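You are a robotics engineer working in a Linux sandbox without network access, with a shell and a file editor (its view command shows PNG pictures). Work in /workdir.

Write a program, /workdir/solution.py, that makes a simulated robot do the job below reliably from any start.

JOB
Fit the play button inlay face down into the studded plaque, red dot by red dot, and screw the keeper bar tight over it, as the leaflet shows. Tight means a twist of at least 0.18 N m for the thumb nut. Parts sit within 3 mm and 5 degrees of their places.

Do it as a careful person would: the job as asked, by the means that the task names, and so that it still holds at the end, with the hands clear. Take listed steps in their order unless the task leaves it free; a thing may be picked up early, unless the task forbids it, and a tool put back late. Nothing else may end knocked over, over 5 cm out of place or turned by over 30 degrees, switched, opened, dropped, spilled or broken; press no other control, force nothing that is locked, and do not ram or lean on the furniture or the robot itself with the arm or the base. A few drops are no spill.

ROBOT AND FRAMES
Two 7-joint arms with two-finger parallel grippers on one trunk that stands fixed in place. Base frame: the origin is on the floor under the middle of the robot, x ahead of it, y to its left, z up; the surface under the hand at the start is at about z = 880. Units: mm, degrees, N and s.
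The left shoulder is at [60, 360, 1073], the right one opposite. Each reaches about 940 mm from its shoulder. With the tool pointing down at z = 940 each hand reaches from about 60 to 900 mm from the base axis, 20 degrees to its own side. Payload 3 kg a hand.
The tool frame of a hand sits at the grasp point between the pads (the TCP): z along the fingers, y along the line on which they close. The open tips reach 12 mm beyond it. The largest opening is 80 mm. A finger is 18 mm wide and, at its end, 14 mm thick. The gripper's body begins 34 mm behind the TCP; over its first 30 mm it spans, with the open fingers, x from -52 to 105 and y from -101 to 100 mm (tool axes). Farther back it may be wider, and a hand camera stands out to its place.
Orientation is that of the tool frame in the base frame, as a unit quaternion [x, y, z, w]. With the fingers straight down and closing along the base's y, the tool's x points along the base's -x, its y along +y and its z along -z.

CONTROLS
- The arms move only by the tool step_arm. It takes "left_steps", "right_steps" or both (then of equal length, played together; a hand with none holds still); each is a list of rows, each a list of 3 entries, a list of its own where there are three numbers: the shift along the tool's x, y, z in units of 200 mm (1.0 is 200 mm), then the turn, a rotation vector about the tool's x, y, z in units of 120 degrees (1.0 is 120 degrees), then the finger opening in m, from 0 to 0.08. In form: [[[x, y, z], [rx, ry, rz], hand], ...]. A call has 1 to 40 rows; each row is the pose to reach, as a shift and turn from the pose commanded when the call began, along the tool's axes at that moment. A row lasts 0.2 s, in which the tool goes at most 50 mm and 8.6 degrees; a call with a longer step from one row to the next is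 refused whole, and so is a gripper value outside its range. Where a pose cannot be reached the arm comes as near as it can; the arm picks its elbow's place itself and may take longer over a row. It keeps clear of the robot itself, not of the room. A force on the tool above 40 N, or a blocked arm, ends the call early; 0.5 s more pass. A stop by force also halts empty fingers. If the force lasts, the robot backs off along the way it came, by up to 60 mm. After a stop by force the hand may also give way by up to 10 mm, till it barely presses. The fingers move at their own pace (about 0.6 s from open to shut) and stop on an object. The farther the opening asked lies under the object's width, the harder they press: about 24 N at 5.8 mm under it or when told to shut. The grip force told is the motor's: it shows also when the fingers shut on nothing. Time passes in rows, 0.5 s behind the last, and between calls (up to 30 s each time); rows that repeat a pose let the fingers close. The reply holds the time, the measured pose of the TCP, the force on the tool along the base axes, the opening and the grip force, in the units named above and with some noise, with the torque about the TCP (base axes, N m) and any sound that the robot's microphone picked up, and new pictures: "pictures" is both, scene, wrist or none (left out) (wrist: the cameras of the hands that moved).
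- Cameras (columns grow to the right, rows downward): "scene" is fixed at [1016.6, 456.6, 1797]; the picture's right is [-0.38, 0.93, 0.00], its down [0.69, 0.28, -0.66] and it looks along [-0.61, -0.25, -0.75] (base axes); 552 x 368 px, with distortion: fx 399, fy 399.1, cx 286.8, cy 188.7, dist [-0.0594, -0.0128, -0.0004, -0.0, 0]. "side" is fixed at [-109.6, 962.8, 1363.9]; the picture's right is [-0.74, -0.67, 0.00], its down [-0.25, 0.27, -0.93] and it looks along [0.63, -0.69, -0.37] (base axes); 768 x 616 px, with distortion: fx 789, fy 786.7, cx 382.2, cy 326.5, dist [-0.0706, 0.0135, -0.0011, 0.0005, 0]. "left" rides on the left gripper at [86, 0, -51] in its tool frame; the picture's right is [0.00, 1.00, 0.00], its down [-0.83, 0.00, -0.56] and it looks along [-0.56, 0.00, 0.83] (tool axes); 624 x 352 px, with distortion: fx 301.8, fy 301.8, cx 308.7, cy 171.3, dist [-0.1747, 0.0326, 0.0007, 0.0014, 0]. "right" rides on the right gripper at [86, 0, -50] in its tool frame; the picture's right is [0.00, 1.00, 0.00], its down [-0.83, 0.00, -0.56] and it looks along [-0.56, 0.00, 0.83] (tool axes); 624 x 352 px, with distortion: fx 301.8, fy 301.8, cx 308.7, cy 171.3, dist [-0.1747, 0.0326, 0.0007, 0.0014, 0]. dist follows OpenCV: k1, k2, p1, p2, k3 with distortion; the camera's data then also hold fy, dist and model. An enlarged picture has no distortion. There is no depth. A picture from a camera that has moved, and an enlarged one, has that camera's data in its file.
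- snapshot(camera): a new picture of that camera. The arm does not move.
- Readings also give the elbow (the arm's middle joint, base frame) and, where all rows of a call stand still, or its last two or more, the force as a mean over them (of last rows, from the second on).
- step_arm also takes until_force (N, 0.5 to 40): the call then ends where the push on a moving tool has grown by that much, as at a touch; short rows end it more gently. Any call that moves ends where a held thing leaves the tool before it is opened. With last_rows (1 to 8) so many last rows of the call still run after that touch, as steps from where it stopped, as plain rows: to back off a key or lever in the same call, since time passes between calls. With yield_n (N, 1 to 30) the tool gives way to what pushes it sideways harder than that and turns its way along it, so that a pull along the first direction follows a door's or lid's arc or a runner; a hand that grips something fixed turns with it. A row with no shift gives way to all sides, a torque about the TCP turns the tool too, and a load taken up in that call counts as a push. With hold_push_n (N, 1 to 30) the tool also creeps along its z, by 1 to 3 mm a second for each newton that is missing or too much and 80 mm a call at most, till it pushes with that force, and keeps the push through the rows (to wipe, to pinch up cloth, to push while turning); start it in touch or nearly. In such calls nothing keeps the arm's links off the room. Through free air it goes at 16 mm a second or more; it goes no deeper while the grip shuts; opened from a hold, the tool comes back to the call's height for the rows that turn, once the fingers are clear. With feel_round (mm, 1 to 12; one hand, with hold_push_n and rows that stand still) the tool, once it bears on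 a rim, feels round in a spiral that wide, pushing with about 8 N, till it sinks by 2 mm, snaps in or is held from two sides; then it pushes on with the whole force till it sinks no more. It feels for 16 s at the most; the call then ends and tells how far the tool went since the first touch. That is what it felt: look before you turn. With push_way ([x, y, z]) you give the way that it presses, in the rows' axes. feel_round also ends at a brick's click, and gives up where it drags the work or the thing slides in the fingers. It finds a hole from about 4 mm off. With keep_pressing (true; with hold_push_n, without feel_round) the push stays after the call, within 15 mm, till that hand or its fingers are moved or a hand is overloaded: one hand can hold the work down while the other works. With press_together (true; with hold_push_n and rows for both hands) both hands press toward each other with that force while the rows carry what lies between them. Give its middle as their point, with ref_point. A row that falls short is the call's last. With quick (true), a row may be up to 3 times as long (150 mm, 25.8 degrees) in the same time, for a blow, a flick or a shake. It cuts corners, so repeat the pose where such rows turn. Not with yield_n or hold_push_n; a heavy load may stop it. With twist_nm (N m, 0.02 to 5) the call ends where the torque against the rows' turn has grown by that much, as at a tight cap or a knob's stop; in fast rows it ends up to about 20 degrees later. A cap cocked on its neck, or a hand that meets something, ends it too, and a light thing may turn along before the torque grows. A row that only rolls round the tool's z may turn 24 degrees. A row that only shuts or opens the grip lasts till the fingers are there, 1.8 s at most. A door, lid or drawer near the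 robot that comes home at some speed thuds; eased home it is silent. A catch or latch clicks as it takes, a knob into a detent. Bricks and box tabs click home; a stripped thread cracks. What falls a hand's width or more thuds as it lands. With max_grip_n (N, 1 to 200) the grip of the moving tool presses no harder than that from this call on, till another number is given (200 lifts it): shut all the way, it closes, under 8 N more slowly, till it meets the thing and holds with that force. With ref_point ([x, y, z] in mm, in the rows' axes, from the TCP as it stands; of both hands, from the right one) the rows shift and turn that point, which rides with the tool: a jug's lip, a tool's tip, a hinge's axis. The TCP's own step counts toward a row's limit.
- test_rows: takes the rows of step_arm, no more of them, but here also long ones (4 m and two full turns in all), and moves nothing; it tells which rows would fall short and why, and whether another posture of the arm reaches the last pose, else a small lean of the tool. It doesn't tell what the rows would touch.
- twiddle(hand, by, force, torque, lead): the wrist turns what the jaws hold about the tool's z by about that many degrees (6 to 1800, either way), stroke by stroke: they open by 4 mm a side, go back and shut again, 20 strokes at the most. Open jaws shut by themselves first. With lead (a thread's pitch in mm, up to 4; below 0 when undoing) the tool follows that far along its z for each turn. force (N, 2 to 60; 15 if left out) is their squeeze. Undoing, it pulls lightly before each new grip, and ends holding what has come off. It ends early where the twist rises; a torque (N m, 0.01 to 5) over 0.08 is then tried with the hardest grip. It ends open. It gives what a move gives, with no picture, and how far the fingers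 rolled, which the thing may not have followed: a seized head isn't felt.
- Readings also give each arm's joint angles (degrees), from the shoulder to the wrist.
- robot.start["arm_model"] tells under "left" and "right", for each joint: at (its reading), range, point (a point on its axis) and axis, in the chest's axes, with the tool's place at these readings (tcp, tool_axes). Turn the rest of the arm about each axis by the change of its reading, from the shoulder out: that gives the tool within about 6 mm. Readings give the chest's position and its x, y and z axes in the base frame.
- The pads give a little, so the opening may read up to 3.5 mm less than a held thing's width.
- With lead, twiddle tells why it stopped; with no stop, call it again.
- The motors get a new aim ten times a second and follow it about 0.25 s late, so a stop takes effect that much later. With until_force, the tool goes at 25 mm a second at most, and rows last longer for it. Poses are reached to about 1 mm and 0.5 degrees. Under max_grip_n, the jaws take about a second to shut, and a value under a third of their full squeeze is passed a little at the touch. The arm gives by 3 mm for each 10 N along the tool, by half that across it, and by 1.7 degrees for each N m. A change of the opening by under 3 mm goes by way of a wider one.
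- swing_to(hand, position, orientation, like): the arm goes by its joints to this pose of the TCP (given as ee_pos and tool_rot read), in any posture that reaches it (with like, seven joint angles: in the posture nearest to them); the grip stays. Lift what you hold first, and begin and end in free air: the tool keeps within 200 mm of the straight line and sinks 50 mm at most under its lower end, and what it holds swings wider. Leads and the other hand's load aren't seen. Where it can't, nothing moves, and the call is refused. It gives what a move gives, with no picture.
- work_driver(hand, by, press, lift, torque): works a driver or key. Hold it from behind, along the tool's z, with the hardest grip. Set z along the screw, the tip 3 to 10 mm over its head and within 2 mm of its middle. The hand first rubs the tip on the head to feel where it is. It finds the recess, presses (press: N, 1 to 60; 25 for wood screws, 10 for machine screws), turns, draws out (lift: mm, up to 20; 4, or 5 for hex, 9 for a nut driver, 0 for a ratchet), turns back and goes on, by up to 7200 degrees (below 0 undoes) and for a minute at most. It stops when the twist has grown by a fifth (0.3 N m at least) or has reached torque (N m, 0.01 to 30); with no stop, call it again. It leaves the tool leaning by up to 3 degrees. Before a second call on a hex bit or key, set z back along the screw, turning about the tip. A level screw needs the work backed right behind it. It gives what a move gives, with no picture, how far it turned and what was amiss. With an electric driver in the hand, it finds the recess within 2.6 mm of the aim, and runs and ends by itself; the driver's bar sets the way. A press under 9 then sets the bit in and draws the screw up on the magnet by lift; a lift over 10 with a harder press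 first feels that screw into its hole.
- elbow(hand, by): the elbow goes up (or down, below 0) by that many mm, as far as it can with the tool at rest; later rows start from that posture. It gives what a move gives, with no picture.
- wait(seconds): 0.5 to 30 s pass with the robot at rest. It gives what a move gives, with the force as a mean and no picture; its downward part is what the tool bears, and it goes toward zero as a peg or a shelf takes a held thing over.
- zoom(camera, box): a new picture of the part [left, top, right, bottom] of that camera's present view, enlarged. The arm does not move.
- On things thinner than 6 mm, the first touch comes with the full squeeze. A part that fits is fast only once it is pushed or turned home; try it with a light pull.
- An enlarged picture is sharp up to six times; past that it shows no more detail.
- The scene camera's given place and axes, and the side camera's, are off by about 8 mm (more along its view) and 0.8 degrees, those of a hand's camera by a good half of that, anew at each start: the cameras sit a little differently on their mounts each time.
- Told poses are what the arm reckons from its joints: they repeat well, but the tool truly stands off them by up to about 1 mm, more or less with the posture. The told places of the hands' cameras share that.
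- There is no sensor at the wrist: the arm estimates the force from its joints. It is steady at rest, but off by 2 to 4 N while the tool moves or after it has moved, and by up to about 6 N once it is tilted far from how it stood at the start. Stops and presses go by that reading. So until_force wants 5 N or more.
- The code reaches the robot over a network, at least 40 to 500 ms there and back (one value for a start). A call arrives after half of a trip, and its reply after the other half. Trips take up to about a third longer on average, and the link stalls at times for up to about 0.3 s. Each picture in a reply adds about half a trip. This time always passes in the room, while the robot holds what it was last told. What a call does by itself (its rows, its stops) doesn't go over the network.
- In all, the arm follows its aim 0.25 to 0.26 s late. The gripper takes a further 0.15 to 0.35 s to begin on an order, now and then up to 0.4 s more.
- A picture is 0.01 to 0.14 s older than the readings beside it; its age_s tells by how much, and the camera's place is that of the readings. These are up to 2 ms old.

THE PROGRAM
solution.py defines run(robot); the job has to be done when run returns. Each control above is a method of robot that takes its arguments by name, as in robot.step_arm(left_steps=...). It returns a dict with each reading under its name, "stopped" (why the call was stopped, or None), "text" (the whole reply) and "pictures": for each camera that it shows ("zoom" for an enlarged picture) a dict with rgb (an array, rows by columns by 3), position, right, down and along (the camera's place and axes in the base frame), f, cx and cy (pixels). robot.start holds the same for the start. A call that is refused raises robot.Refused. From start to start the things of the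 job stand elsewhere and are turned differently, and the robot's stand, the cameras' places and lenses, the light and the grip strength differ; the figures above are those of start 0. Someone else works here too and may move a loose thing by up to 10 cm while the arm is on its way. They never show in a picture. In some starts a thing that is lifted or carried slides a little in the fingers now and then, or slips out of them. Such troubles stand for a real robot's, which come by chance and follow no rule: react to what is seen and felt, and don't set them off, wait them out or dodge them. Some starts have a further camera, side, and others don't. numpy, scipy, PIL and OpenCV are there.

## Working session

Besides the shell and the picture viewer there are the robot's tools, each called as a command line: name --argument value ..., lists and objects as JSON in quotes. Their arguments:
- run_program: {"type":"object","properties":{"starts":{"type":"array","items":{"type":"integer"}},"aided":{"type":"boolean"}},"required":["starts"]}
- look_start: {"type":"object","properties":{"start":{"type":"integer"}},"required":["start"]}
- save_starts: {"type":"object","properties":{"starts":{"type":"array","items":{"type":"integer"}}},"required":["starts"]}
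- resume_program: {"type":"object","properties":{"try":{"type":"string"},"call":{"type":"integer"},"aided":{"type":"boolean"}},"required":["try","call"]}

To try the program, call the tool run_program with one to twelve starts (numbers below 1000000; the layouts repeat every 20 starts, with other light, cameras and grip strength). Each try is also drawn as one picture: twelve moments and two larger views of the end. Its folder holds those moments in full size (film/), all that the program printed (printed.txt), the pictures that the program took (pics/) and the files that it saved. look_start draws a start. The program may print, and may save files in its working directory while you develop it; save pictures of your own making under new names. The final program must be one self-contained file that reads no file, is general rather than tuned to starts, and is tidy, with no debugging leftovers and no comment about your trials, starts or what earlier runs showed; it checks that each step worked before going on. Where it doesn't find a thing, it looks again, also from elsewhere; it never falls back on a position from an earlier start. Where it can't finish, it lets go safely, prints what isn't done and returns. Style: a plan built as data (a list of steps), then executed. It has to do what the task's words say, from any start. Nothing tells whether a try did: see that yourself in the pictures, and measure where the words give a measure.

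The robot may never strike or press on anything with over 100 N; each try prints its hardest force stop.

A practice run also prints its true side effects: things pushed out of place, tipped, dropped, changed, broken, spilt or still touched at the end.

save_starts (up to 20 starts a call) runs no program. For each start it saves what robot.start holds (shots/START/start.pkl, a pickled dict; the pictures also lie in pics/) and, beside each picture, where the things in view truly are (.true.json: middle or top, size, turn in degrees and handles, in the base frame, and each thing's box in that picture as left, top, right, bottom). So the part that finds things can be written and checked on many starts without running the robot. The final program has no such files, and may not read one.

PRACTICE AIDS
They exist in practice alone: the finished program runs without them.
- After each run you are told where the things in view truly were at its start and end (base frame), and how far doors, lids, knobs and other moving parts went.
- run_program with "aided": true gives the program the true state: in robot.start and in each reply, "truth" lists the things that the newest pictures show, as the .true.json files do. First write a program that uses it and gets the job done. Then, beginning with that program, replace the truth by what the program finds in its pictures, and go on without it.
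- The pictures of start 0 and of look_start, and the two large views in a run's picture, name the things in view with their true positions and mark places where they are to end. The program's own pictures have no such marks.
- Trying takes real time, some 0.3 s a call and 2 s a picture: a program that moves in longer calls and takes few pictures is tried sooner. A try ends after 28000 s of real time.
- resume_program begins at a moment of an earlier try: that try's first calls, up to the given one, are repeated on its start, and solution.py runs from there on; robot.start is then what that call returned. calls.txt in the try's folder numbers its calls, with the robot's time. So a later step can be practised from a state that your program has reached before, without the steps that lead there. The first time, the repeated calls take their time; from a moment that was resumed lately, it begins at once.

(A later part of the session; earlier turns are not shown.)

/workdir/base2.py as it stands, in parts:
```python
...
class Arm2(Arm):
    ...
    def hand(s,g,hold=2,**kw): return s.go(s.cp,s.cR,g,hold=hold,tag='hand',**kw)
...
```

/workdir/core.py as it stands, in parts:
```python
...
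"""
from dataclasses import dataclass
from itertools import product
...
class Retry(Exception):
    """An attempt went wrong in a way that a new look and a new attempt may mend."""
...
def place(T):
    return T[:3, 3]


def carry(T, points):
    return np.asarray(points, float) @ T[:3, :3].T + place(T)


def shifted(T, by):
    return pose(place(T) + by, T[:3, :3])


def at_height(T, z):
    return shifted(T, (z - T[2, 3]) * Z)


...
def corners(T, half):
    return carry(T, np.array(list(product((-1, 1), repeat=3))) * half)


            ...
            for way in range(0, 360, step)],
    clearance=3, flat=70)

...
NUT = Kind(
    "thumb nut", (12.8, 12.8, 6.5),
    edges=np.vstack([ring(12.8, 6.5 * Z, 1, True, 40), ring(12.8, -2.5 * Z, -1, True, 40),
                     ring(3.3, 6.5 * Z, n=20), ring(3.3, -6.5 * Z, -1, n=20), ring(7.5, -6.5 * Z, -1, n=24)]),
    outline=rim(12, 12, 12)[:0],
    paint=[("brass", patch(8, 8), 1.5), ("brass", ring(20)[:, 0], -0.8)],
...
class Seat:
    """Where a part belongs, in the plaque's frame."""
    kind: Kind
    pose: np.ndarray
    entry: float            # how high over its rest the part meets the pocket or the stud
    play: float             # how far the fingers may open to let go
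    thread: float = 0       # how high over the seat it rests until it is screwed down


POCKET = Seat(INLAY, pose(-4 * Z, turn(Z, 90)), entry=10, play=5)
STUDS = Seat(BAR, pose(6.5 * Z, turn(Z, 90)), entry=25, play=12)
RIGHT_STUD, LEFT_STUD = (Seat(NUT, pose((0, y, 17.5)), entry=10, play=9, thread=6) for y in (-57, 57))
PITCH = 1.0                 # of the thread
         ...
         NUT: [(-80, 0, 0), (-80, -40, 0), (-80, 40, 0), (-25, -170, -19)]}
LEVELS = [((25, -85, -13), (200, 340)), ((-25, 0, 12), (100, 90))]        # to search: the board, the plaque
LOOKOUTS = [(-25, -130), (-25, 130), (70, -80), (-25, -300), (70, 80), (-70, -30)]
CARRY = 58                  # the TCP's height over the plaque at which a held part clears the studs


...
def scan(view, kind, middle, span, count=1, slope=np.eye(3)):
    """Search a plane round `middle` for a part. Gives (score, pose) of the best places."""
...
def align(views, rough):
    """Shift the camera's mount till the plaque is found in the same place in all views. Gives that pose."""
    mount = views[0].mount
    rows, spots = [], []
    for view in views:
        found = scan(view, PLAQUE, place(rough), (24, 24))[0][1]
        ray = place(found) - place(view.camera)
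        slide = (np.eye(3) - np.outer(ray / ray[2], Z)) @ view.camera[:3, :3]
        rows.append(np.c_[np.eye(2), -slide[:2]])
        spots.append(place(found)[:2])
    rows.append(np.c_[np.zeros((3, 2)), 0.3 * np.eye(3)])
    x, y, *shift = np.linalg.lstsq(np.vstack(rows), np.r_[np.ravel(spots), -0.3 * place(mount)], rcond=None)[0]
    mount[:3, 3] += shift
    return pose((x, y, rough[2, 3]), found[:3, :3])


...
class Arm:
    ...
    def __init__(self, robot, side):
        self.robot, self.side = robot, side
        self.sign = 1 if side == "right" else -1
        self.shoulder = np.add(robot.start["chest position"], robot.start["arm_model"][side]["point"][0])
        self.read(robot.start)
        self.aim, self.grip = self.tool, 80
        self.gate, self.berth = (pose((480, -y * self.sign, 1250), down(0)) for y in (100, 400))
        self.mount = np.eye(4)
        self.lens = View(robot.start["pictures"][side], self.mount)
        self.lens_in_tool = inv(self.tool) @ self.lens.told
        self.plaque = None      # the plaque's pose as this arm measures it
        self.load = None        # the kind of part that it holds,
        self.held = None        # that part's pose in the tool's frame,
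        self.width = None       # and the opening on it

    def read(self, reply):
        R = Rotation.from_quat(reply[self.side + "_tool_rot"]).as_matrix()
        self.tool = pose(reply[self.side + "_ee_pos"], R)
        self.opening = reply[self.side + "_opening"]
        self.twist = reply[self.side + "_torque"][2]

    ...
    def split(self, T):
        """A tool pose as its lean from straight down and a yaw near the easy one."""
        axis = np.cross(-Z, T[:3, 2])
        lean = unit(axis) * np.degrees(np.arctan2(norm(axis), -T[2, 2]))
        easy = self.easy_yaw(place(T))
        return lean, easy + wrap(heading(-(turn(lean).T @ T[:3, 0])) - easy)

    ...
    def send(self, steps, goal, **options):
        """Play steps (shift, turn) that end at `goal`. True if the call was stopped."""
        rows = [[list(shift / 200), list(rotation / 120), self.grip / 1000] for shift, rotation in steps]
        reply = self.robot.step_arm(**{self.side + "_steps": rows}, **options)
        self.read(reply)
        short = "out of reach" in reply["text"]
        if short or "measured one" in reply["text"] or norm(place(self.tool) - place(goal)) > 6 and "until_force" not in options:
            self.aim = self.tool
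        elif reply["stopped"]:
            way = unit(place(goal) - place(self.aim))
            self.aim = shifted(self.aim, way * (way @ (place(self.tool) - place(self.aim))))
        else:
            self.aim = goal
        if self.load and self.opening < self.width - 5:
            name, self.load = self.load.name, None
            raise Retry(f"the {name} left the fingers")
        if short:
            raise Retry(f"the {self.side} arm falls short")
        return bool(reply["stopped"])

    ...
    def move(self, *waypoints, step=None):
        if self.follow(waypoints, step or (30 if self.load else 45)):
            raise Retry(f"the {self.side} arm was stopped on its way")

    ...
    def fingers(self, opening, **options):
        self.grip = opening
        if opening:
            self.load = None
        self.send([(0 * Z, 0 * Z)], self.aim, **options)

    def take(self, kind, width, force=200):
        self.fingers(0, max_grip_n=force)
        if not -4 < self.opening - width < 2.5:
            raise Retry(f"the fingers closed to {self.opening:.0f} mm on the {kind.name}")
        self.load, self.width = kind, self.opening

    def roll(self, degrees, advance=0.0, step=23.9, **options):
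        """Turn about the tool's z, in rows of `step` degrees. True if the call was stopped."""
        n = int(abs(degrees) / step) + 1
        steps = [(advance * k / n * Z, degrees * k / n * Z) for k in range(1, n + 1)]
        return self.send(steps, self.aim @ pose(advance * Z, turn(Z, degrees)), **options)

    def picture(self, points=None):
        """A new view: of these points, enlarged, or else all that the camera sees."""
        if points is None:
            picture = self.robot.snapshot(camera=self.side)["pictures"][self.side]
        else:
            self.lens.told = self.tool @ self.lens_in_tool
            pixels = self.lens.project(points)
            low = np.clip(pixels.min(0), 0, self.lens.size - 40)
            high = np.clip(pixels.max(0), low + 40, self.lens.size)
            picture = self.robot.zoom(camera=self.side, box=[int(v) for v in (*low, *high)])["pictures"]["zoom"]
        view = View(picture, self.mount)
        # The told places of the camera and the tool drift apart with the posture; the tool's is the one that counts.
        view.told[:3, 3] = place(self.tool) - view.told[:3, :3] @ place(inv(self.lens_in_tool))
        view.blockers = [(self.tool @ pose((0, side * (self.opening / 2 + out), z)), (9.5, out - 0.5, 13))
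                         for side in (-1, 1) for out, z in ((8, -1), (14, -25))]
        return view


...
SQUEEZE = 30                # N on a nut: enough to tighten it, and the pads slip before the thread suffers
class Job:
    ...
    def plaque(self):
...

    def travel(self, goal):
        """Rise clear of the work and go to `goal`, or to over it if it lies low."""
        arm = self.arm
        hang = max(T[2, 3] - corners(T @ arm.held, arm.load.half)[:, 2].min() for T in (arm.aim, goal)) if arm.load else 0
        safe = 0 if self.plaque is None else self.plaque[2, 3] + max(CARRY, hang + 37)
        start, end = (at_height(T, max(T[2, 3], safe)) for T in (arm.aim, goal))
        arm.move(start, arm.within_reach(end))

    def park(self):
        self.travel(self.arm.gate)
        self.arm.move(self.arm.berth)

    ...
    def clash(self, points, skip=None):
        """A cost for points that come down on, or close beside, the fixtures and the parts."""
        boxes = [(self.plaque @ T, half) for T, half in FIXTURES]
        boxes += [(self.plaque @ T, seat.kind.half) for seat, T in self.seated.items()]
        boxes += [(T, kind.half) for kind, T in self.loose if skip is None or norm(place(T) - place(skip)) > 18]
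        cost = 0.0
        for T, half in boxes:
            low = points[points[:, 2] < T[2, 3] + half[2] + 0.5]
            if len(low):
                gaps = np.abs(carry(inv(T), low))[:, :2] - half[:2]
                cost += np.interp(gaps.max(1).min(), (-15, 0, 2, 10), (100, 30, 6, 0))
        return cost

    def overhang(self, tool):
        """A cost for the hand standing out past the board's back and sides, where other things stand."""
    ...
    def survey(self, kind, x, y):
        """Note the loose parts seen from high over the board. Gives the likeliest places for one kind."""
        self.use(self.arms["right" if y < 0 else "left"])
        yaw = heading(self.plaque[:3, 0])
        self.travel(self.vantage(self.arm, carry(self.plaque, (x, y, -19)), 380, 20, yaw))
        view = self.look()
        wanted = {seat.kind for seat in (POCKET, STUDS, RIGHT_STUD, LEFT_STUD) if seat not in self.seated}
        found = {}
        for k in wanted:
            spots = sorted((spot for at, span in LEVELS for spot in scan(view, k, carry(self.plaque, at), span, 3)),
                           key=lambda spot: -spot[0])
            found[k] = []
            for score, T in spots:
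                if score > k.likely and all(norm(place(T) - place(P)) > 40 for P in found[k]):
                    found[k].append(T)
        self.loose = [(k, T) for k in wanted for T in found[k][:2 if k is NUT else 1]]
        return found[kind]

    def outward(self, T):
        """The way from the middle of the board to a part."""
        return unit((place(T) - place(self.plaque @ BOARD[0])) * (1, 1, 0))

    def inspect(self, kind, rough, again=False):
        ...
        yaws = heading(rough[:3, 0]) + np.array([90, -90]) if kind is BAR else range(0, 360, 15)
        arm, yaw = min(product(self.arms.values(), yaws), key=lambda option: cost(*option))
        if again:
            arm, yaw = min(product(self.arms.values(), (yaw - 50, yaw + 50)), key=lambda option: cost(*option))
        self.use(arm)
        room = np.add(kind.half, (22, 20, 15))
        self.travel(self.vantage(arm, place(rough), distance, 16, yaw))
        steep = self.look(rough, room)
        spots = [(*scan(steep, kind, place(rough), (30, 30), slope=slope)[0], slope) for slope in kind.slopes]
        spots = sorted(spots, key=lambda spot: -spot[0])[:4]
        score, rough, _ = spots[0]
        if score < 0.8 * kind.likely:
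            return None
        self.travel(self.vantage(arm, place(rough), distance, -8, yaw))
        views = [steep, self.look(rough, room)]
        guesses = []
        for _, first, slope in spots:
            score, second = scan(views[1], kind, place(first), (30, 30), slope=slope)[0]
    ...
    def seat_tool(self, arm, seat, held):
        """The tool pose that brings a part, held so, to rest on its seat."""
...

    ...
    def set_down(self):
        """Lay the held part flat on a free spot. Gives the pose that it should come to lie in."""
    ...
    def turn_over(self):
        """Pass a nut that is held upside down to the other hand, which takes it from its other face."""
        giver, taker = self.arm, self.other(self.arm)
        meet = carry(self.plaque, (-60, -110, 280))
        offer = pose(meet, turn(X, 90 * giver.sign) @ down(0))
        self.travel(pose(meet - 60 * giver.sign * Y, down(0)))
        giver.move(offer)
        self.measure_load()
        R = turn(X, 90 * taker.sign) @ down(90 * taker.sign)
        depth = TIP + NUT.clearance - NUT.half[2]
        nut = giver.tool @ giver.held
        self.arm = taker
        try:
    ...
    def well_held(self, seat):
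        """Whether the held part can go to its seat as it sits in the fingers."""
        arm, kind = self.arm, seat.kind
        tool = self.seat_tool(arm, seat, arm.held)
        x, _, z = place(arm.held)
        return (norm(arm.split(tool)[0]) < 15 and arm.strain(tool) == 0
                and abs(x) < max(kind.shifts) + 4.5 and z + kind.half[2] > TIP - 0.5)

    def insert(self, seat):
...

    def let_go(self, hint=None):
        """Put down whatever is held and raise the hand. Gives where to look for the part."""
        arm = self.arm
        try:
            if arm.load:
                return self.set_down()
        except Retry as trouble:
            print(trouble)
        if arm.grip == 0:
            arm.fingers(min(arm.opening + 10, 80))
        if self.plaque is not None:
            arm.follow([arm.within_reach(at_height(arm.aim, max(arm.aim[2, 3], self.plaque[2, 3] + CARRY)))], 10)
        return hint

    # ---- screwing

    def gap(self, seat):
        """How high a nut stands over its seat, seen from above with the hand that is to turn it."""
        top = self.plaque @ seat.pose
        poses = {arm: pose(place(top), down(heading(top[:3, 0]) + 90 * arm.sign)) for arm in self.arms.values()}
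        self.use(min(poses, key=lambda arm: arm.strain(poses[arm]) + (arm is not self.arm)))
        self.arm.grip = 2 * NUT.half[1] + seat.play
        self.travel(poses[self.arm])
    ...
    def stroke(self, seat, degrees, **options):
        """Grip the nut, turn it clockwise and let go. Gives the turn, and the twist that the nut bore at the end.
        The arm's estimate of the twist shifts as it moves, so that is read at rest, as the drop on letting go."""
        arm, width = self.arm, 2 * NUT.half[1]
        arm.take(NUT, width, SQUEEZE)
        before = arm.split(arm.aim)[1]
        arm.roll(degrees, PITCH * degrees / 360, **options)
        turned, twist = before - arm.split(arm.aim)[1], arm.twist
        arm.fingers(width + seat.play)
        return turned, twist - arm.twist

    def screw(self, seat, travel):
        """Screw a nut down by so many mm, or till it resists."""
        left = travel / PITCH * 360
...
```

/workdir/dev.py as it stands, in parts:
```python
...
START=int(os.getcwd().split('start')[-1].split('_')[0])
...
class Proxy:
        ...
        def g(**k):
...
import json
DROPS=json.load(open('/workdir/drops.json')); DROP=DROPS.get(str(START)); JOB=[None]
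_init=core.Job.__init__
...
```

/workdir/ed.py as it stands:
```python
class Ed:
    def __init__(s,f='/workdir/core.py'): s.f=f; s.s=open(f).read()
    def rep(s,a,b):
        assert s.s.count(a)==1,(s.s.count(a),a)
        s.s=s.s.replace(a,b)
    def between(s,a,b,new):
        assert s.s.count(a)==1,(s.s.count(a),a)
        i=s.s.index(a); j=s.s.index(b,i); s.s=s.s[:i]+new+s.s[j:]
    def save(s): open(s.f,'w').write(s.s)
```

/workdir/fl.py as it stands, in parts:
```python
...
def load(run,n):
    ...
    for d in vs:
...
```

```bash
cd /workdir; cat > e1.py <<'E'
from ed import Ed
e=Ed()
e.rep("from dataclasses import dataclass","from contextlib import suppress\nfrom dataclasses import dataclass")
e.rep("    clearance=3, flat=70)","    shifts=(0, -12, 12, -22, 22), clearance=3, flat=70)")
e.rep('''    thread: float = 0       # how high''','''    leeway: float = 4.5     # how far off its middle the part may be held
    thread: float = 0       # how high''')
e.rep("entry=25, play=12)","entry=25, play=12, leeway=29)")
e.rep("abs(x) < max(kind.shifts) + 4.5 and","abs(x) < seat.leeway and")
e.rep('''LEVELS = [((25, -85, -13), (200, 340)), ((-25, 0, 12), (100, 90))]        # to search: the board, the plaque
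''','''GROUNDS = [((25, -85, -13), (200, 340), 1),     # to search: (middle, span, share of the usual score that will do)
           ((-25, 0, 12), (100, 90), 0.75)]     # a part that has fallen on the plaque may lie aslant
''')
e.between('''        found = {}
        for k in wanted:''','''    def outward''','''        found = {k: [] for k in wanted}
        for k in wanted:
            spots = [(score, T) for middle, span, share in GROUNDS
                     for score, T in scan(view, k, carry(self.plaque, middle), span, 3) if score > share * k.likely]
            for score, T in sorted(spots, key=lambda spot: -spot[0]):
                if all(norm(place(T) - place(P)) > 40 for _, P in found[k]):
                    found[k].append((score, T))
        self.loose = [(k, T) for k in wanted for score, T in found[k][:2 if k is NUT else 1] if score > k.likely]
        return [T for _, T in found[kind]]

''')
e.rep('''        spots = [(*scan(steep, kind, place(rough), (30, 30), slope=slope)[0], slope) for slope in kind.slopes]
''','''        spots = []
        for slope in kind.slopes:
            spots.append((*scan(steep, kind, place(rough), (30, 30), slope=slope)[0], slope))
            if spots[0][0] > 1.5 * kind.likely:
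                break
''')
e.between('''            low = points[points[:, 2]''','''        return cost

    def overhang''','''            aside = (np.abs(carry(inv(T), points))[:, :2] - half[:2]).max(1)
            over = points[:, 2] - T[2, 3] - half[2]
            gap = np.maximum(aside, np.maximum(over, 20 * over)).min()
            cost += np.interp(gap, (-15, 0, 2, 10), (100, 30, 6, 0))
''')
e.between('''    def travel(self, goal):''','''    def park''','''    def travel(self, *goals):
        """Rise clear of the work and go through the goals, or over those that lie low."""
        arm, safe = self.arm, 0
        if self.plaque is not None:
            hangs = [T[2, 3] - corners(T @ arm.held, arm.load.half)[:, 2].min() for T in (arm.aim, *goals) if arm.load]
            safe = self.plaque[2, 3] + CARRY + max([HANG, *hangs]) - HANG
        start, *others = (at_height(T, max(T[2, 3], safe)) for T in (arm.aim, *goals))
        arm.move(start, *map(arm.within_reach, others))

''')
e.rep('''CARRY = 58                  # the TCP's height over the plaque at which a held part clears the studs
''','''CARRY = 58                  # the TCP's height over the plaque at which a held part clears the studs,
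HANG = 21                   # if it hangs no lower than this under the TCP
''')
e.rep('''        arm, kind = self.arm, seat.kind
        for attempt in range(4):
            self.travel(self.seat_tool(arm, seat, arm.held))
''','''        arm, kind = self.arm, seat.kind
        for attempt in range(4):
            tool = self.seat_tool(arm, seat, arm.held)
            front = shifted(tool, -60 * self.plaque[:3, 0])     # the way in that passes over no stud
            self.travel(*[tool] if attempt else [front, tool])
''')
e.rep('''        meet = carry(self.plaque, (-60, -110, 280))
''','''        meet = place(self.plaque) * (1, 0, 1) + (-60, -80, 280)
''')
# unwinding
e.rep('''        self.aim, self.grip = self.tool, 80
''','''        self.aim, self.grip = self.tool, 80
        self.posture = robot.start[side + "_joint angles"]
        self.cramped = False    # whether it has fallen short in its present posture
''')
e.rep('''        if short:
            raise Retry(f"the {self.side} arm falls short")''','''        if short:
            self.cramped = True
            raise Retry(f"the {self.side} arm falls short")''')
e.rep('''    def picture(self, points=None):''','''    def unwind(self, T):
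        """Swing to a pose, in a posture like the one that the arm started in."""
        with suppress(self.robot.Refused):
            self.read(self.robot.swing_to(hand=self.side, position=list(place(T)), like=list(self.posture),
                                          orientation=list(Rotation.from_matrix(T[:3, :3]).as_quat())))
            self.aim, self.cramped = self.tool, False

    def picture(self, points=None):''')
e.between('''    def let_go(self''','''    # ---- screwing''','''    def let_go(self, hint=None):
        """Free a cramped arm, put down whatever is held and raise the hand. Gives where to look for the part."""
        for arm in self.arms.values():
            if arm.cramped:
                with suppress(Retry):
                    arm.move(shifted(arm.aim, np.clip(1100 - arm.aim[2, 3], 0, 200) * Z), step=15)
                arm.unwind(arm.gate if arm is self.arm else arm.berth)
        arm = self.arm
        if arm.load:
            with suppress(Retry):
                return self.set_down()
        with suppress(Retry):
            if arm.grip == 0:
                arm.fingers(min(arm.opening + 10, 80))
            self.travel(arm.aim)
        return hint

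''')
e.between('''        arm.take(NUT, width, SQUEEZE)
''','''        return turned, twist''','''        before = arm.split(arm.aim)[1]
        try:
            arm.take(NUT, width, SQUEEZE)
            arm.roll(degrees, PITCH * degrees / 360, **options)
            turned, twist = before - arm.split(arm.aim)[1], arm.twist
        finally:
            arm.fingers(width + seat.play)
''')
e.save()
import json
I='insert>travel';P='pick>travel'
json.dump({'82':[4,['inlay',I,0.3],['inlay',I,0.45]],'85':[4,['inlay',I,0.6],['inlay',I,0.6]],'86':[4,['inlay',I,0.8],['inlay',I,0.75]],
 '100':[4,['inlay',I,0.15],['inlay',I,0.9]],'102':[4,['inlay',I,0.4],['inlay',I,0.2]],
 '96':[6,['nut',I,0.6],['nut',I,0.7],['nut',I,0.8]]},open('drops.json','w'))
s=open('dev.py').read()
s+='''
# ---- over-the-stud drops, and a forced unwinding
if START in (106,108):
    _tr=core.Job.travel
    core.Job.travel=lambda self,*g:_tr(self,g[-1])
if START==102:
    _lg=core.Job.let_go
    def lg(self,hint=None): self.arm.cramped=True; return _lg(self,hint)
    core.Job.let_go=lg
'''
open('dev.py','w').write(s)
d=json.load(open('drops.json')); d['106']=[4,['inlay',I,0.8]]; d['108']=[4,['inlay',I,0.6]]; json.dump(d,open('drops.json','w'))
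E
python e1.py; python -c "import core"
```

```text
(no output)
```

run_program --starts '[82,85,86,96,100,102,106,108]' --aided true

```text
start 82: the program ran to its end; ended at 237 s after 110 calls; force stops 0; side effects: none; picture: runs/018_start82/film.png
truly, at the start (base frame, mm): play button inlay middle [555.0, 145.0, 908.0], turned -90.0 degrees; keeper bar middle [644.0, -226.0, 899.0], turned 165.0 degrees; thumb nut middle [473.0, -238.0, 901.0], turned 30.0 degrees; thumb nut middle [490.0, -326.0, 886.0], turned 78.0 degrees; paint pyramid middle [626.0, -480.0, 903.0], turned -91.0 degrees; painted plaque middle [689.0, -523.0, 936.0], turned -90.0 degrees; paint pyramid middle [748.0, -470.0, 903.0], turned -52.0 degrees; paint pyramid middle [643.0, -585.0, 903.0], turned -79.0 degrees; studded plaque middle [555.0, -30.0, 918.0], turned -90.0 degrees; button kit board middle [555.0, -30.0, 892.0], turned -90.0 degrees; paint pyramid middle [767.0, -584.0, 903.0], turned -82.0 degrees; cork mat middle [800.0, -125.0, 882.0], turned -88.0 degrees
truly, at the end (base frame, mm): play button inlay middle [580.0, -30.0, 910.0], turned -90.0 degrees; keeper bar middle [644.0, -226.0, 899.0], turned 165.0 degrees; thumb nut middle [473.0, -238.0, 901.0], turned 30.0 degrees; thumb nut middle [490.0, -326.0, 886.0], turned 78.0 degrees; play button leaflet middle [559.0, 480.0, 1013.0], turned -95.0 degrees; paint pyramid middle [626.0, -480.0, 903.0], turned -91.0 degrees; painted plaque middle [689.0, -523.0, 936.0], turned -90.0 degrees; lid middle [735.0, 535.0, 936.0], turned -90.0 degrees; paint pyramid middle [643.0, -585.0, 903.0], turned -79.0 degrees; paint pyramid middle [748.0, -470.0, 903.0], turned -52.0 degrees
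truly, parts that move: glue gun switch slides from 0 (shut) to 8 (open) mm: 0 at the start, 0 to 0 on the way, 0 at the end; glue gun trigger slides from 0 (shut) to 10 (open) mm: -0 at the start, -0 to -0 on the way, -0 at the end
drop inlay
[88s] the inlay left the fingers; trying again
drop inlay
[169s] the inlay left the fingers; trying again
twists [] t 237.2 cpu 71

start 85: the program ran to its end; ended at 201 s after 98 calls; force stops 0; side effects: none; picture: runs/018_start85/film.png
truly, at the start (base frame, mm): play button inlay middle [505.0, 195.0, 908.0], turned -90.0 degrees; keeper bar middle [505.0, -115.0, 899.0], turned 0.0 degrees; thumb nut middle [401.0, -170.0, 901.0], turned -68.0 degrees; thumb nut middle [568.0, -239.0, 901.0], turned -34.0 degrees; paint pyramid middle [576.0, -430.0, 903.0], turned -91.0 degrees; studded plaque middle [505.0, 20.0, 918.0], turned -90.0 degrees; button kit board middle [505.0, 20.0, 892.0], turned -90.0 degrees; painted plaque middle [639.0, -473.0, 936.0], turned -90.0 degrees; mixing cup middle [675.0, 115.0, 908.0], turned -90.0 degrees; paint pyramid middle [593.0, -535.0, 903.0], turned -79.0 degrees; paint pyramid middle [698.0, -420.0, 903.0], turned -52.0 degrees; glue gun switch middle [843.0, 165.0, 1001.0], slid to 0.0 (shut 0.0, open 8.0); resin mould middle [690.0, 275.0, 888.0], turned -90.0 degrees; paint pyramid middle [717.0, -534.0, 903.0], turned -82.0 degrees; hot glue gun middle [824.0, 165.0, 949.0], turned 180.0 degrees; glue gun trigger middle [829.0, 165.0, 935.0], slid to -0.0 (shut 0.0, open 10.0)
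truly, at the end (base frame, mm): play button inlay middle [531.0, 19.0, 910.0], turned -90.0 degrees; keeper bar middle [505.0, -115.0, 899.0], turned 0.0 degrees; thumb nut middle [401.0, -170.0, 901.0], turned -68.0 degrees; thumb nut middle [568.0, -239.0, 901.0], turned -34.0 degrees; play button leaflet middle [511.0, 533.0, 1013.0], turned -98.0 degrees; painted plaque middle [639.0, -473.0, 936.0], turned -90.0 degrees; paint pyramid middle [576.0, -430.0, 903.0], turned -91.0 degrees; paint pyramid middle [593.0, -535.0, 903.0], turned -79.0 degrees; paint pyramid middle [698.0, -420.0, 903.0], turned -52.0 degrees; lid middle [685.0, 585.0, 936.0], turned -90.0 degrees; resin mould middle [690.0, 275.0, 888.0], turned -90.0 degrees; paint pyramid middle [717.0, -534.0, 903.0], turned -82.0 degrees; glitter jar middle [685.0, 585.0, 909.0], turned -90.0 degrees
truly, parts that move: glue gun switch slides from 0 (shut) to 8 (open) mm: 0 at the start, 0 to 0 on the way, 0 at the end; glue gun trigger slides from 0 (shut) to 10 (open) mm: -0 at the start, -0 to -0 on the way, -0 at the end
drop inlay
[76s] the inlay left the fingers; trying again
drop inlay
[126s] the inlay left the fingers; trying again
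twists [] t 201.0 cpu 58

start 86: the program ran to its end; ended at 941 s after 347 calls; force stops 0; side effects: none; picture: runs/018_start86/film.png
truly, at the start (base frame, mm): play button inlay middle [655.0, 195.0, 908.0], turned -90.0 degrees; keeper bar middle [655.0, -115.0, 899.0], turned 0.0 degrees; thumb nut middle [758.0, -257.0, 886.0], turned 5.0 degrees; thumb nut middle [570.0, -180.0, 901.0], turned -55.0 degrees; studded plaque middle [655.0, 20.0, 918.0], turned -90.0 degrees; paint pyramid middle [726.0, -430.0, 903.0], turned -91.0 degrees; mixing cup middle [825.0, 115.0, 908.0], turned -90.0 degrees; button kit board middle [655.0, 20.0, 892.0], turned -90.0 degrees; resin mould middle [840.0, 275.0, 888.0], turned -90.0 degrees; glue gun switch middle [993.0, 165.0, 1001.0], slid to 0.0 (shut 0.0, open 8.0); painted plaque middle [789.0, -473.0, 936.0], turned -90.0 degrees; lid middle [1000.0, 285.0, 1008.0], turned -80.0 degrees; play button leaflet middle [648.0, 512.0, 1013.0], turned -87.0 degrees; hot glue gun middle [974.0, 165.0, 949.0], turned 180.0 degrees; paint pyramid middle [743.0, -535.0, 903.0], turned -79.0 degrees; glue gun trigger middle [979.0, 165.0, 935.0], slid to -0.0 (shut 0.0, open 10.0)
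truly, at the end (base frame, mm): play button inlay middle [681.0, 19.0, 915.0], turned -91.0 degrees; keeper bar middle [655.0, -115.0, 899.0], turned 0.0 degrees; thumb nut middle [758.0, -257.0, 886.0], turned 5.0 degrees; thumb nut middle [570.0, -180.0, 901.0], turned -55.0 degrees; play button leaflet middle [650.0, 515.0, 1013.0], turned -86.0 degrees; paint pyramid middle [726.0, -430.0, 903.0], turned -91.0 degrees; painted plaque middle [789.0, -473.0, 936.0], turned -90.0 degrees
truly, parts that move: glue gun switch slides from 0 (shut) to 8 (open) mm: 0 at the start, 0 to 0 on the way, 0 at the end; glue gun trigger slides from 0 (shut) to 10 (open) mm: -0 at the start, -0 to -0 on the way, -0 at the end
drop inlay
[88s] the inlay left the fingers; trying again
drop inlay
[140s] the inlay left the fingers; trying again
[218s] the fingers met something beside the inlay; trying again
[260s] the fingers met something beside the inlay; trying again
[334s] the fingers met something beside the inlay; trying again
[407s] the fingers met something beside the inlay; trying again
[461s] the fingers met something beside the inlay; trying again
[512s] the fingers met something beside the inlay; trying again
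[567s] the fingers met something beside the inlay; trying again
[628s] the fingers met something beside the inlay; trying again
[690s] the fingers met something beside the inlay; trying again
[752s] the fingers met something beside the inlay; trying again
[804s] the fingers met something beside the inlay; trying again
[847s] the fingers met something beside the inlay; trying again
[889s] the fingers met something beside the inlay; trying again
[932s] the fingers met something beside the inlay; trying again
[933s] Stopped: the inlay could not be put in place. Not done: fit the inlay into the pocket
twists [] t 940.4 cpu 366

start 96: the program ran to its end; ended at 306 s after 174 calls; force stops 0; side effects: none; picture: runs/018_start96/film.png
truly, at the start (base frame, mm): play button inlay middle [605.0, 95.0, 908.0], turned -90.0 degrees; keeper bar middle [637.0, -274.0, 899.0], turned -170.0 degrees; thumb nut middle [503.0, -305.0, 901.0], turned -136.0 degrees; thumb nut middle [624.0, -350.0, 890.0], turned 140.0 degrees; mixing cup middle [775.0, 15.0, 908.0], turned -90.0 degrees; resin mould middle [790.0, 175.0, 888.0], turned -90.0 degrees; glue gun switch middle [943.0, 65.0, 1001.0], slid to 0.0 (shut 0.0, open 8.0); studded plaque middle [605.0, -80.0, 918.0], turned -90.0 degrees; lid middle [950.0, 185.0, 1008.0], turned -80.0 degrees; button kit board middle [605.0, -80.0, 892.0], turned -90.0 degrees; hot glue gun middle [924.0, 65.0, 949.0], turned 180.0 degrees; glue gun trigger middle [929.0, 65.0, 935.0], slid to -0.0 (shut 0.0, open 10.0); play button leaflet middle [620.0, 441.0, 1013.0], turned -86.0 degrees; paint pyramid middle [676.0, -530.0, 903.0], turned -91.0 degrees; resin bottle middle [950.0, 185.0, 946.0], turned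 -80.0 degrees
truly, at the end (base frame, mm): play button inlay middle [631.0, -81.0, 910.0], turned -90.0 degrees; keeper bar middle [631.0, -80.0, 920.0], turned -90.0 degrees; thumb nut middle [568.0, -145.0, 920.0], turned 49.0 degrees; thumb nut middle [631.0, -137.0, 937.0], turned -46.0 degrees; play button leaflet middle [620.0, 441.0, 1013.0], turned -86.0 degrees; paint pyramid middle [676.0, -530.0, 903.0], turned -91.0 degrees; painted plaque middle [739.0, -573.0, 936.0], turned -90.0 degrees; lid middle [785.0, 485.0, 936.0], turned -90.0 degrees
truly, parts that move: glue gun switch slides from 0 (shut) to 8 (open) mm: 0 at the start, 0 to 0 on the way, 0 at the end; glue gun trigger slides from 0 (shut) to 10 (open) mm: -0 at the start, -0 to -0 on the way, -0 at the end
drop thumb nut
[192s] the thumb nut left the fingers; trying again
drop thumb nut
[225s] the thumb nut left the fingers; trying again
drop thumb nut
[295s] the thumb nut left the fingers; trying again
twists [] t 306.3 cpu 52

start 100: the program ran to its end; ended at 139 s after 65 calls; force stops 0; side effects: none; picture: runs/018_start100/film.png
truly, at the start (base frame, mm): play button inlay middle [555.0, 195.0, 908.0], turned -90.0 degrees; keeper bar middle [568.0, -96.0, 899.0], turned 179.0 degrees; thumb nut middle [555.0, -236.0, 901.0], turned 50.0 degrees; thumb nut middle [462.0, -227.0, 901.0], turned -152.0 degrees; studded plaque middle [555.0, 20.0, 918.0], turned -90.0 degrees; mixing cup middle [725.0, 115.0, 908.0], turned -90.0 degrees; button kit board middle [555.0, 20.0, 892.0], turned -90.0 degrees; painted plaque middle [689.0, -473.0, 936.0], turned -90.0 degrees; paint pyramid middle [626.0, -430.0, 903.0], turned -91.0 degrees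; resin mould middle [740.0, 275.0, 888.0], turned -90.0 degrees; glue gun switch middle [893.0, 165.0, 1001.0], slid to 0.0 (shut 0.0, open 8.0); paint pyramid middle [747.0, -420.0, 903.0], turned -52.0 degrees; lid middle [900.0, 285.0, 1008.0], turned -80.0 degrees; paint pyramid middle [643.0, -535.0, 903.0], turned -79.0 degrees; hot glue gun middle [874.0, 165.0, 949.0], turned 180.0 degrees; glue gun trigger middle [879.0, 165.0, 935.0], slid to -0.0 (shut 0.0, open 10.0)
truly, at the end (base frame, mm): play button inlay middle [579.0, 20.0, 910.0], turned -90.0 degrees; keeper bar middle [568.0, -96.0, 899.0], turned 179.0 degrees; thumb nut middle [555.0, -236.0, 901.0], turned 50.0 degrees; thumb nut middle [462.0, -227.0, 901.0], turned -152.0 degrees; play button leaflet middle [563.0, 560.0, 1013.0], turned -85.0 degrees; paint pyramid middle [626.0, -430.0, 903.0], turned -91.0 degrees; painted plaque middle [689.0, -473.0, 936.0], turned -90.0 degrees; paint pyramid middle [643.0, -535.0, 903.0], turned -79.0 degrees; paint pyramid middle [747.0, -420.0, 903.0], turned -52.0 degrees; lid middle [735.0, 585.0, 936.0], turned -90.0 degrees
truly, parts that move: glue gun switch slides from 0 (shut) to 8 (open) mm: 0 at the start, 0 to 0 on the way, 0 at the end; glue gun trigger slides from 0 (shut) to 10 (open) mm: -0 at the start, -0 to -0 on the way, -0 at the end
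drop inlay
[80s] the inlay left the fingers; trying again
drop inlay
[129s] the inlay left the fingers; trying again
twists [] t 139.2 cpu 49

start 102: the program ran to its end; ended at 218 s after 120 calls; force stops 0; side effects: none; picture: runs/018_start102/film.png
truly, at the start (base frame, mm): play button inlay middle [555.0, 145.0, 908.0], turned -90.0 degrees; keeper bar middle [644.0, -226.0, 899.0], turned 165.0 degrees; thumb nut middle [473.0, -238.0, 901.0], turned 30.0 degrees; thumb nut middle [490.0, -326.0, 886.0], turned 78.0 degrees; studded plaque middle [555.0, -30.0, 918.0], turned -90.0 degrees; button kit board middle [555.0, -30.0, 892.0], turned -90.0 degrees; mixing cup middle [725.0, 65.0, 908.0], turned -90.0 degrees; paint pyramid middle [626.0, -480.0, 903.0], turned -91.0 degrees; resin mould middle [740.0, 225.0, 888.0], turned -90.0 degrees; painted plaque middle [689.0, -523.0, 936.0], turned -90.0 degrees; cork mat middle [800.0, -125.0, 882.0], turned -88.0 degrees; glue gun switch middle [893.0, 115.0, 1001.0], slid to 0.0 (shut 0.0, open 8.0)
truly, at the end (base frame, mm): play button inlay middle [580.0, -31.0, 910.0], turned -90.0 degrees; keeper bar middle [644.0, -226.0, 899.0], turned 165.0 degrees; thumb nut middle [473.0, -238.0, 901.0], turned 30.0 degrees; thumb nut middle [490.0, -326.0, 886.0], turned 78.0 degrees; play button leaflet middle [559.0, 480.0, 1013.0], turned -95.0 degrees; paint pyramid middle [626.0, -480.0, 903.0], turned -91.0 degrees; painted plaque middle [689.0, -523.0, 936.0], turned -90.0 degrees; lid middle [735.0, 535.0, 936.0], turned -90.0 degrees; paint pyramid middle [643.0, -585.0, 903.0], turned -79.0 degrees; paint pyramid middle [748.0, -470.0, 903.0], turned -52.0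 degrees
truly, parts that move: glue gun switch slides from 0 (shut) to 8 (open) mm: 0 at the start, 0 to 0 on the way, 0 at the end; glue gun trigger slides from 0 (shut) to 10 (open) mm: -0 at the start, -0 to -0 on the way, -0 at the end
drop inlay
[73s] the inlay left the fingers; trying again
drop inlay
[142s] the inlay left the fingers; trying again
twists [] t 217.6 cpu 51

start 106: the program ran to its end; ended at 90 s after 43 calls; force stops 0; side effects: none; picture: runs/018_start106/film.png
truly, at the start (base frame, mm): play button inlay middle [655.0, 195.0, 908.0], turned -90.0 degrees; keeper bar middle [655.0, -115.0, 899.0], turned 0.0 degrees; thumb nut middle [758.0, -257.0, 886.0], turned 5.0 degrees; thumb nut middle [570.0, -180.0, 901.0], turned -55.0 degrees; paint pyramid middle [726.0, -430.0, 903.0], turned -91.0 degrees; painted plaque middle [789.0, -473.0, 936.0], turned -90.0 degrees; studded plaque middle [655.0, 20.0, 918.0], turned -90.0 degrees; paint pyramid middle [743.0, -535.0, 903.0], turned -79.0 degrees; play button leaflet middle [648.0, 512.0, 1013.0], turned -87.0 degrees; button kit board middle [655.0, 20.0, 892.0], turned -90.0 degrees; paint pyramid middle [847.0, -420.0, 903.0], turned -52.0 degrees; mixing cup middle [825.0, 115.0, 908.0], turned -90.0 degrees
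truly, at the end (base frame, mm): play button inlay middle [680.0, 20.0, 910.0], turned -90.0 degrees; keeper bar middle [655.0, -115.0, 899.0], turned 0.0 degrees; thumb nut middle [758.0, -257.0, 886.0], turned 5.0 degrees; thumb nut middle [570.0, -180.0, 901.0], turned -55.0 degrees; play button leaflet middle [653.0, 516.0, 1013.0], turned -86.0 degrees; paint pyramid middle [726.0, -430.0, 903.0], turned -91.0 degrees; painted plaque middle [789.0, -473.0, 936.0], turned -90.0 degrees
truly, parts that move: glue gun switch slides from 0 (shut) to 8 (open) mm: 0 at the start, 0 to 0 on the way, 0 at the end; glue gun trigger slides from 0 (shut) to 10 (open) mm: -0 at the start, -0 to -0 on the way, -0 at the end
drop inlay
[81s] the inlay left the fingers; trying again
twists [] t 90.3 cpu 29

start 108: the program ran to its end; ended at 302 s after 122 calls; force stops 0; side effects: none; picture: runs/018_start108/film.png
truly, at the start (base frame, mm): play button inlay middle [605.0, 145.0, 908.0], turned -90.0 degrees; keeper bar middle [654.0, -258.0, 899.0], turned -94.0 degrees; thumb nut middle [729.0, -242.0, 886.0], turned -74.0 degrees; thumb nut middle [549.0, -333.0, 886.0], turned 48.0 degrees; mixing cup middle [775.0, 65.0, 908.0], turned -90.0 degrees; studded plaque middle [605.0, -30.0, 918.0], turned -90.0 degrees; glue gun switch middle [943.0, 115.0, 1001.0], slid to 0.0 (shut 0.0, open 8.0); resin mould middle [790.0, 225.0, 888.0], turned -90.0 degrees; button kit board middle [605.0, -30.0, 892.0], turned -90.0 degrees; hot glue gun middle [924.0, 115.0, 949.0], turned 180.0 degrees; glue gun trigger middle [929.0, 115.0, 935.0], slid to -0.0 (shut 0.0, open 10.0); lid middle [950.0, 235.0, 1008.0], turned -80.0 degrees;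 resin bottle middle [950.0, 235.0, 946.0], turned -80.0 degrees; cork mat middle [850.0, -125.0, 882.0], turned -88.0 degrees; curing start key middle [1020.0, 355.0, 969.0], slid to -0.0 (shut 0.0, open 2.0); play button leaflet middle [633.0, 521.0, 1013.0], turned -93.0 degrees
truly, at the end (base frame, mm): play button inlay middle [631.0, -30.0, 910.0], turned -90.0 degrees; keeper bar middle [654.0, -258.0, 899.0], turned -94.0 degrees; thumb nut middle [729.0, -242.0, 886.0], turned -74.0 degrees; thumb nut middle [549.0, -333.0, 886.0], turned 48.0 degrees; play button leaflet middle [633.0, 521.0, 1013.0], turned -93.0 degrees; paint pyramid middle [676.0, -480.0, 903.0], turned -91.0 degrees; painted plaque middle [739.0, -523.0, 936.0], turned -90.0 degrees; paint pyramid middle [693.0, -585.0, 903.0], turned -79.0 degrees
truly, parts that move: glue gun switch slides from 0 (shut) to 8 (open) mm: 0 at the start, 0 to 0 on the way, 0 at the end; glue gun trigger slides from 0 (shut) to 10 (open) mm: -0 at the start, -0 to -0 on the way, -0 at the end; curing start key slides from 0 (shut) to 2 (open) mm: -0 at the start, -0 to -0 on the way, -0 at the end
drop inlay
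[75s] the inlay left the fingers; trying again
[253s] the inlay is not seen clearly in the fingers; trying again
twists [] t 302.2 cpu 107
```

```bash
cd /workdir; ls; cat solution.py; cat drops.json; wc -l core.py
```

```text
L
LL
S
__pycache__
ba.py
base.py
base2.py
cal.pkl
core.py
core_015.py
dev.py
drops.json
e1.py
ed.py
fits.pkl
fl.py
fm.py
lg.py
mont.py
ortho.py
pics
runs
see.py
shots
solution.py
start0
stub.py
t1.py
t2.py
t3.py
t4.py
t5.py
t6.py
t7.py
tl.py
tw.py
tw2.py
v
import sys; sys.path.insert(0,'/workdir')
from dev import run
{"82": [4, ["inlay", "insert>travel", 0.3], ["inlay", "insert>travel", 0.45]], "85": [4, ["inlay", "insert>travel", 0.6], ["inlay", "insert>travel", 0.6]], "86": [4, ["inlay", "insert>travel", 0.8], ["inlay", "insert>travel", 0.75]], "100": [4, ["inlay", "insert>travel", 0.15], ["inlay", "insert>travel", 0.9]], "102": [4, ["inlay", "insert>travel", 0.4], ["inlay", "insert>travel", 0.2]], "96": [6, ["nut", "insert>travel", 0.6], ["nut", "insert>travel", 0.7], ["nut", "insert>travel", 0.8]], "106": [4, ["inlay", "insert>travel", 0.8]], "108": [4, ["inlay", "insert>travel", 0.6]]}1253 core.py
```

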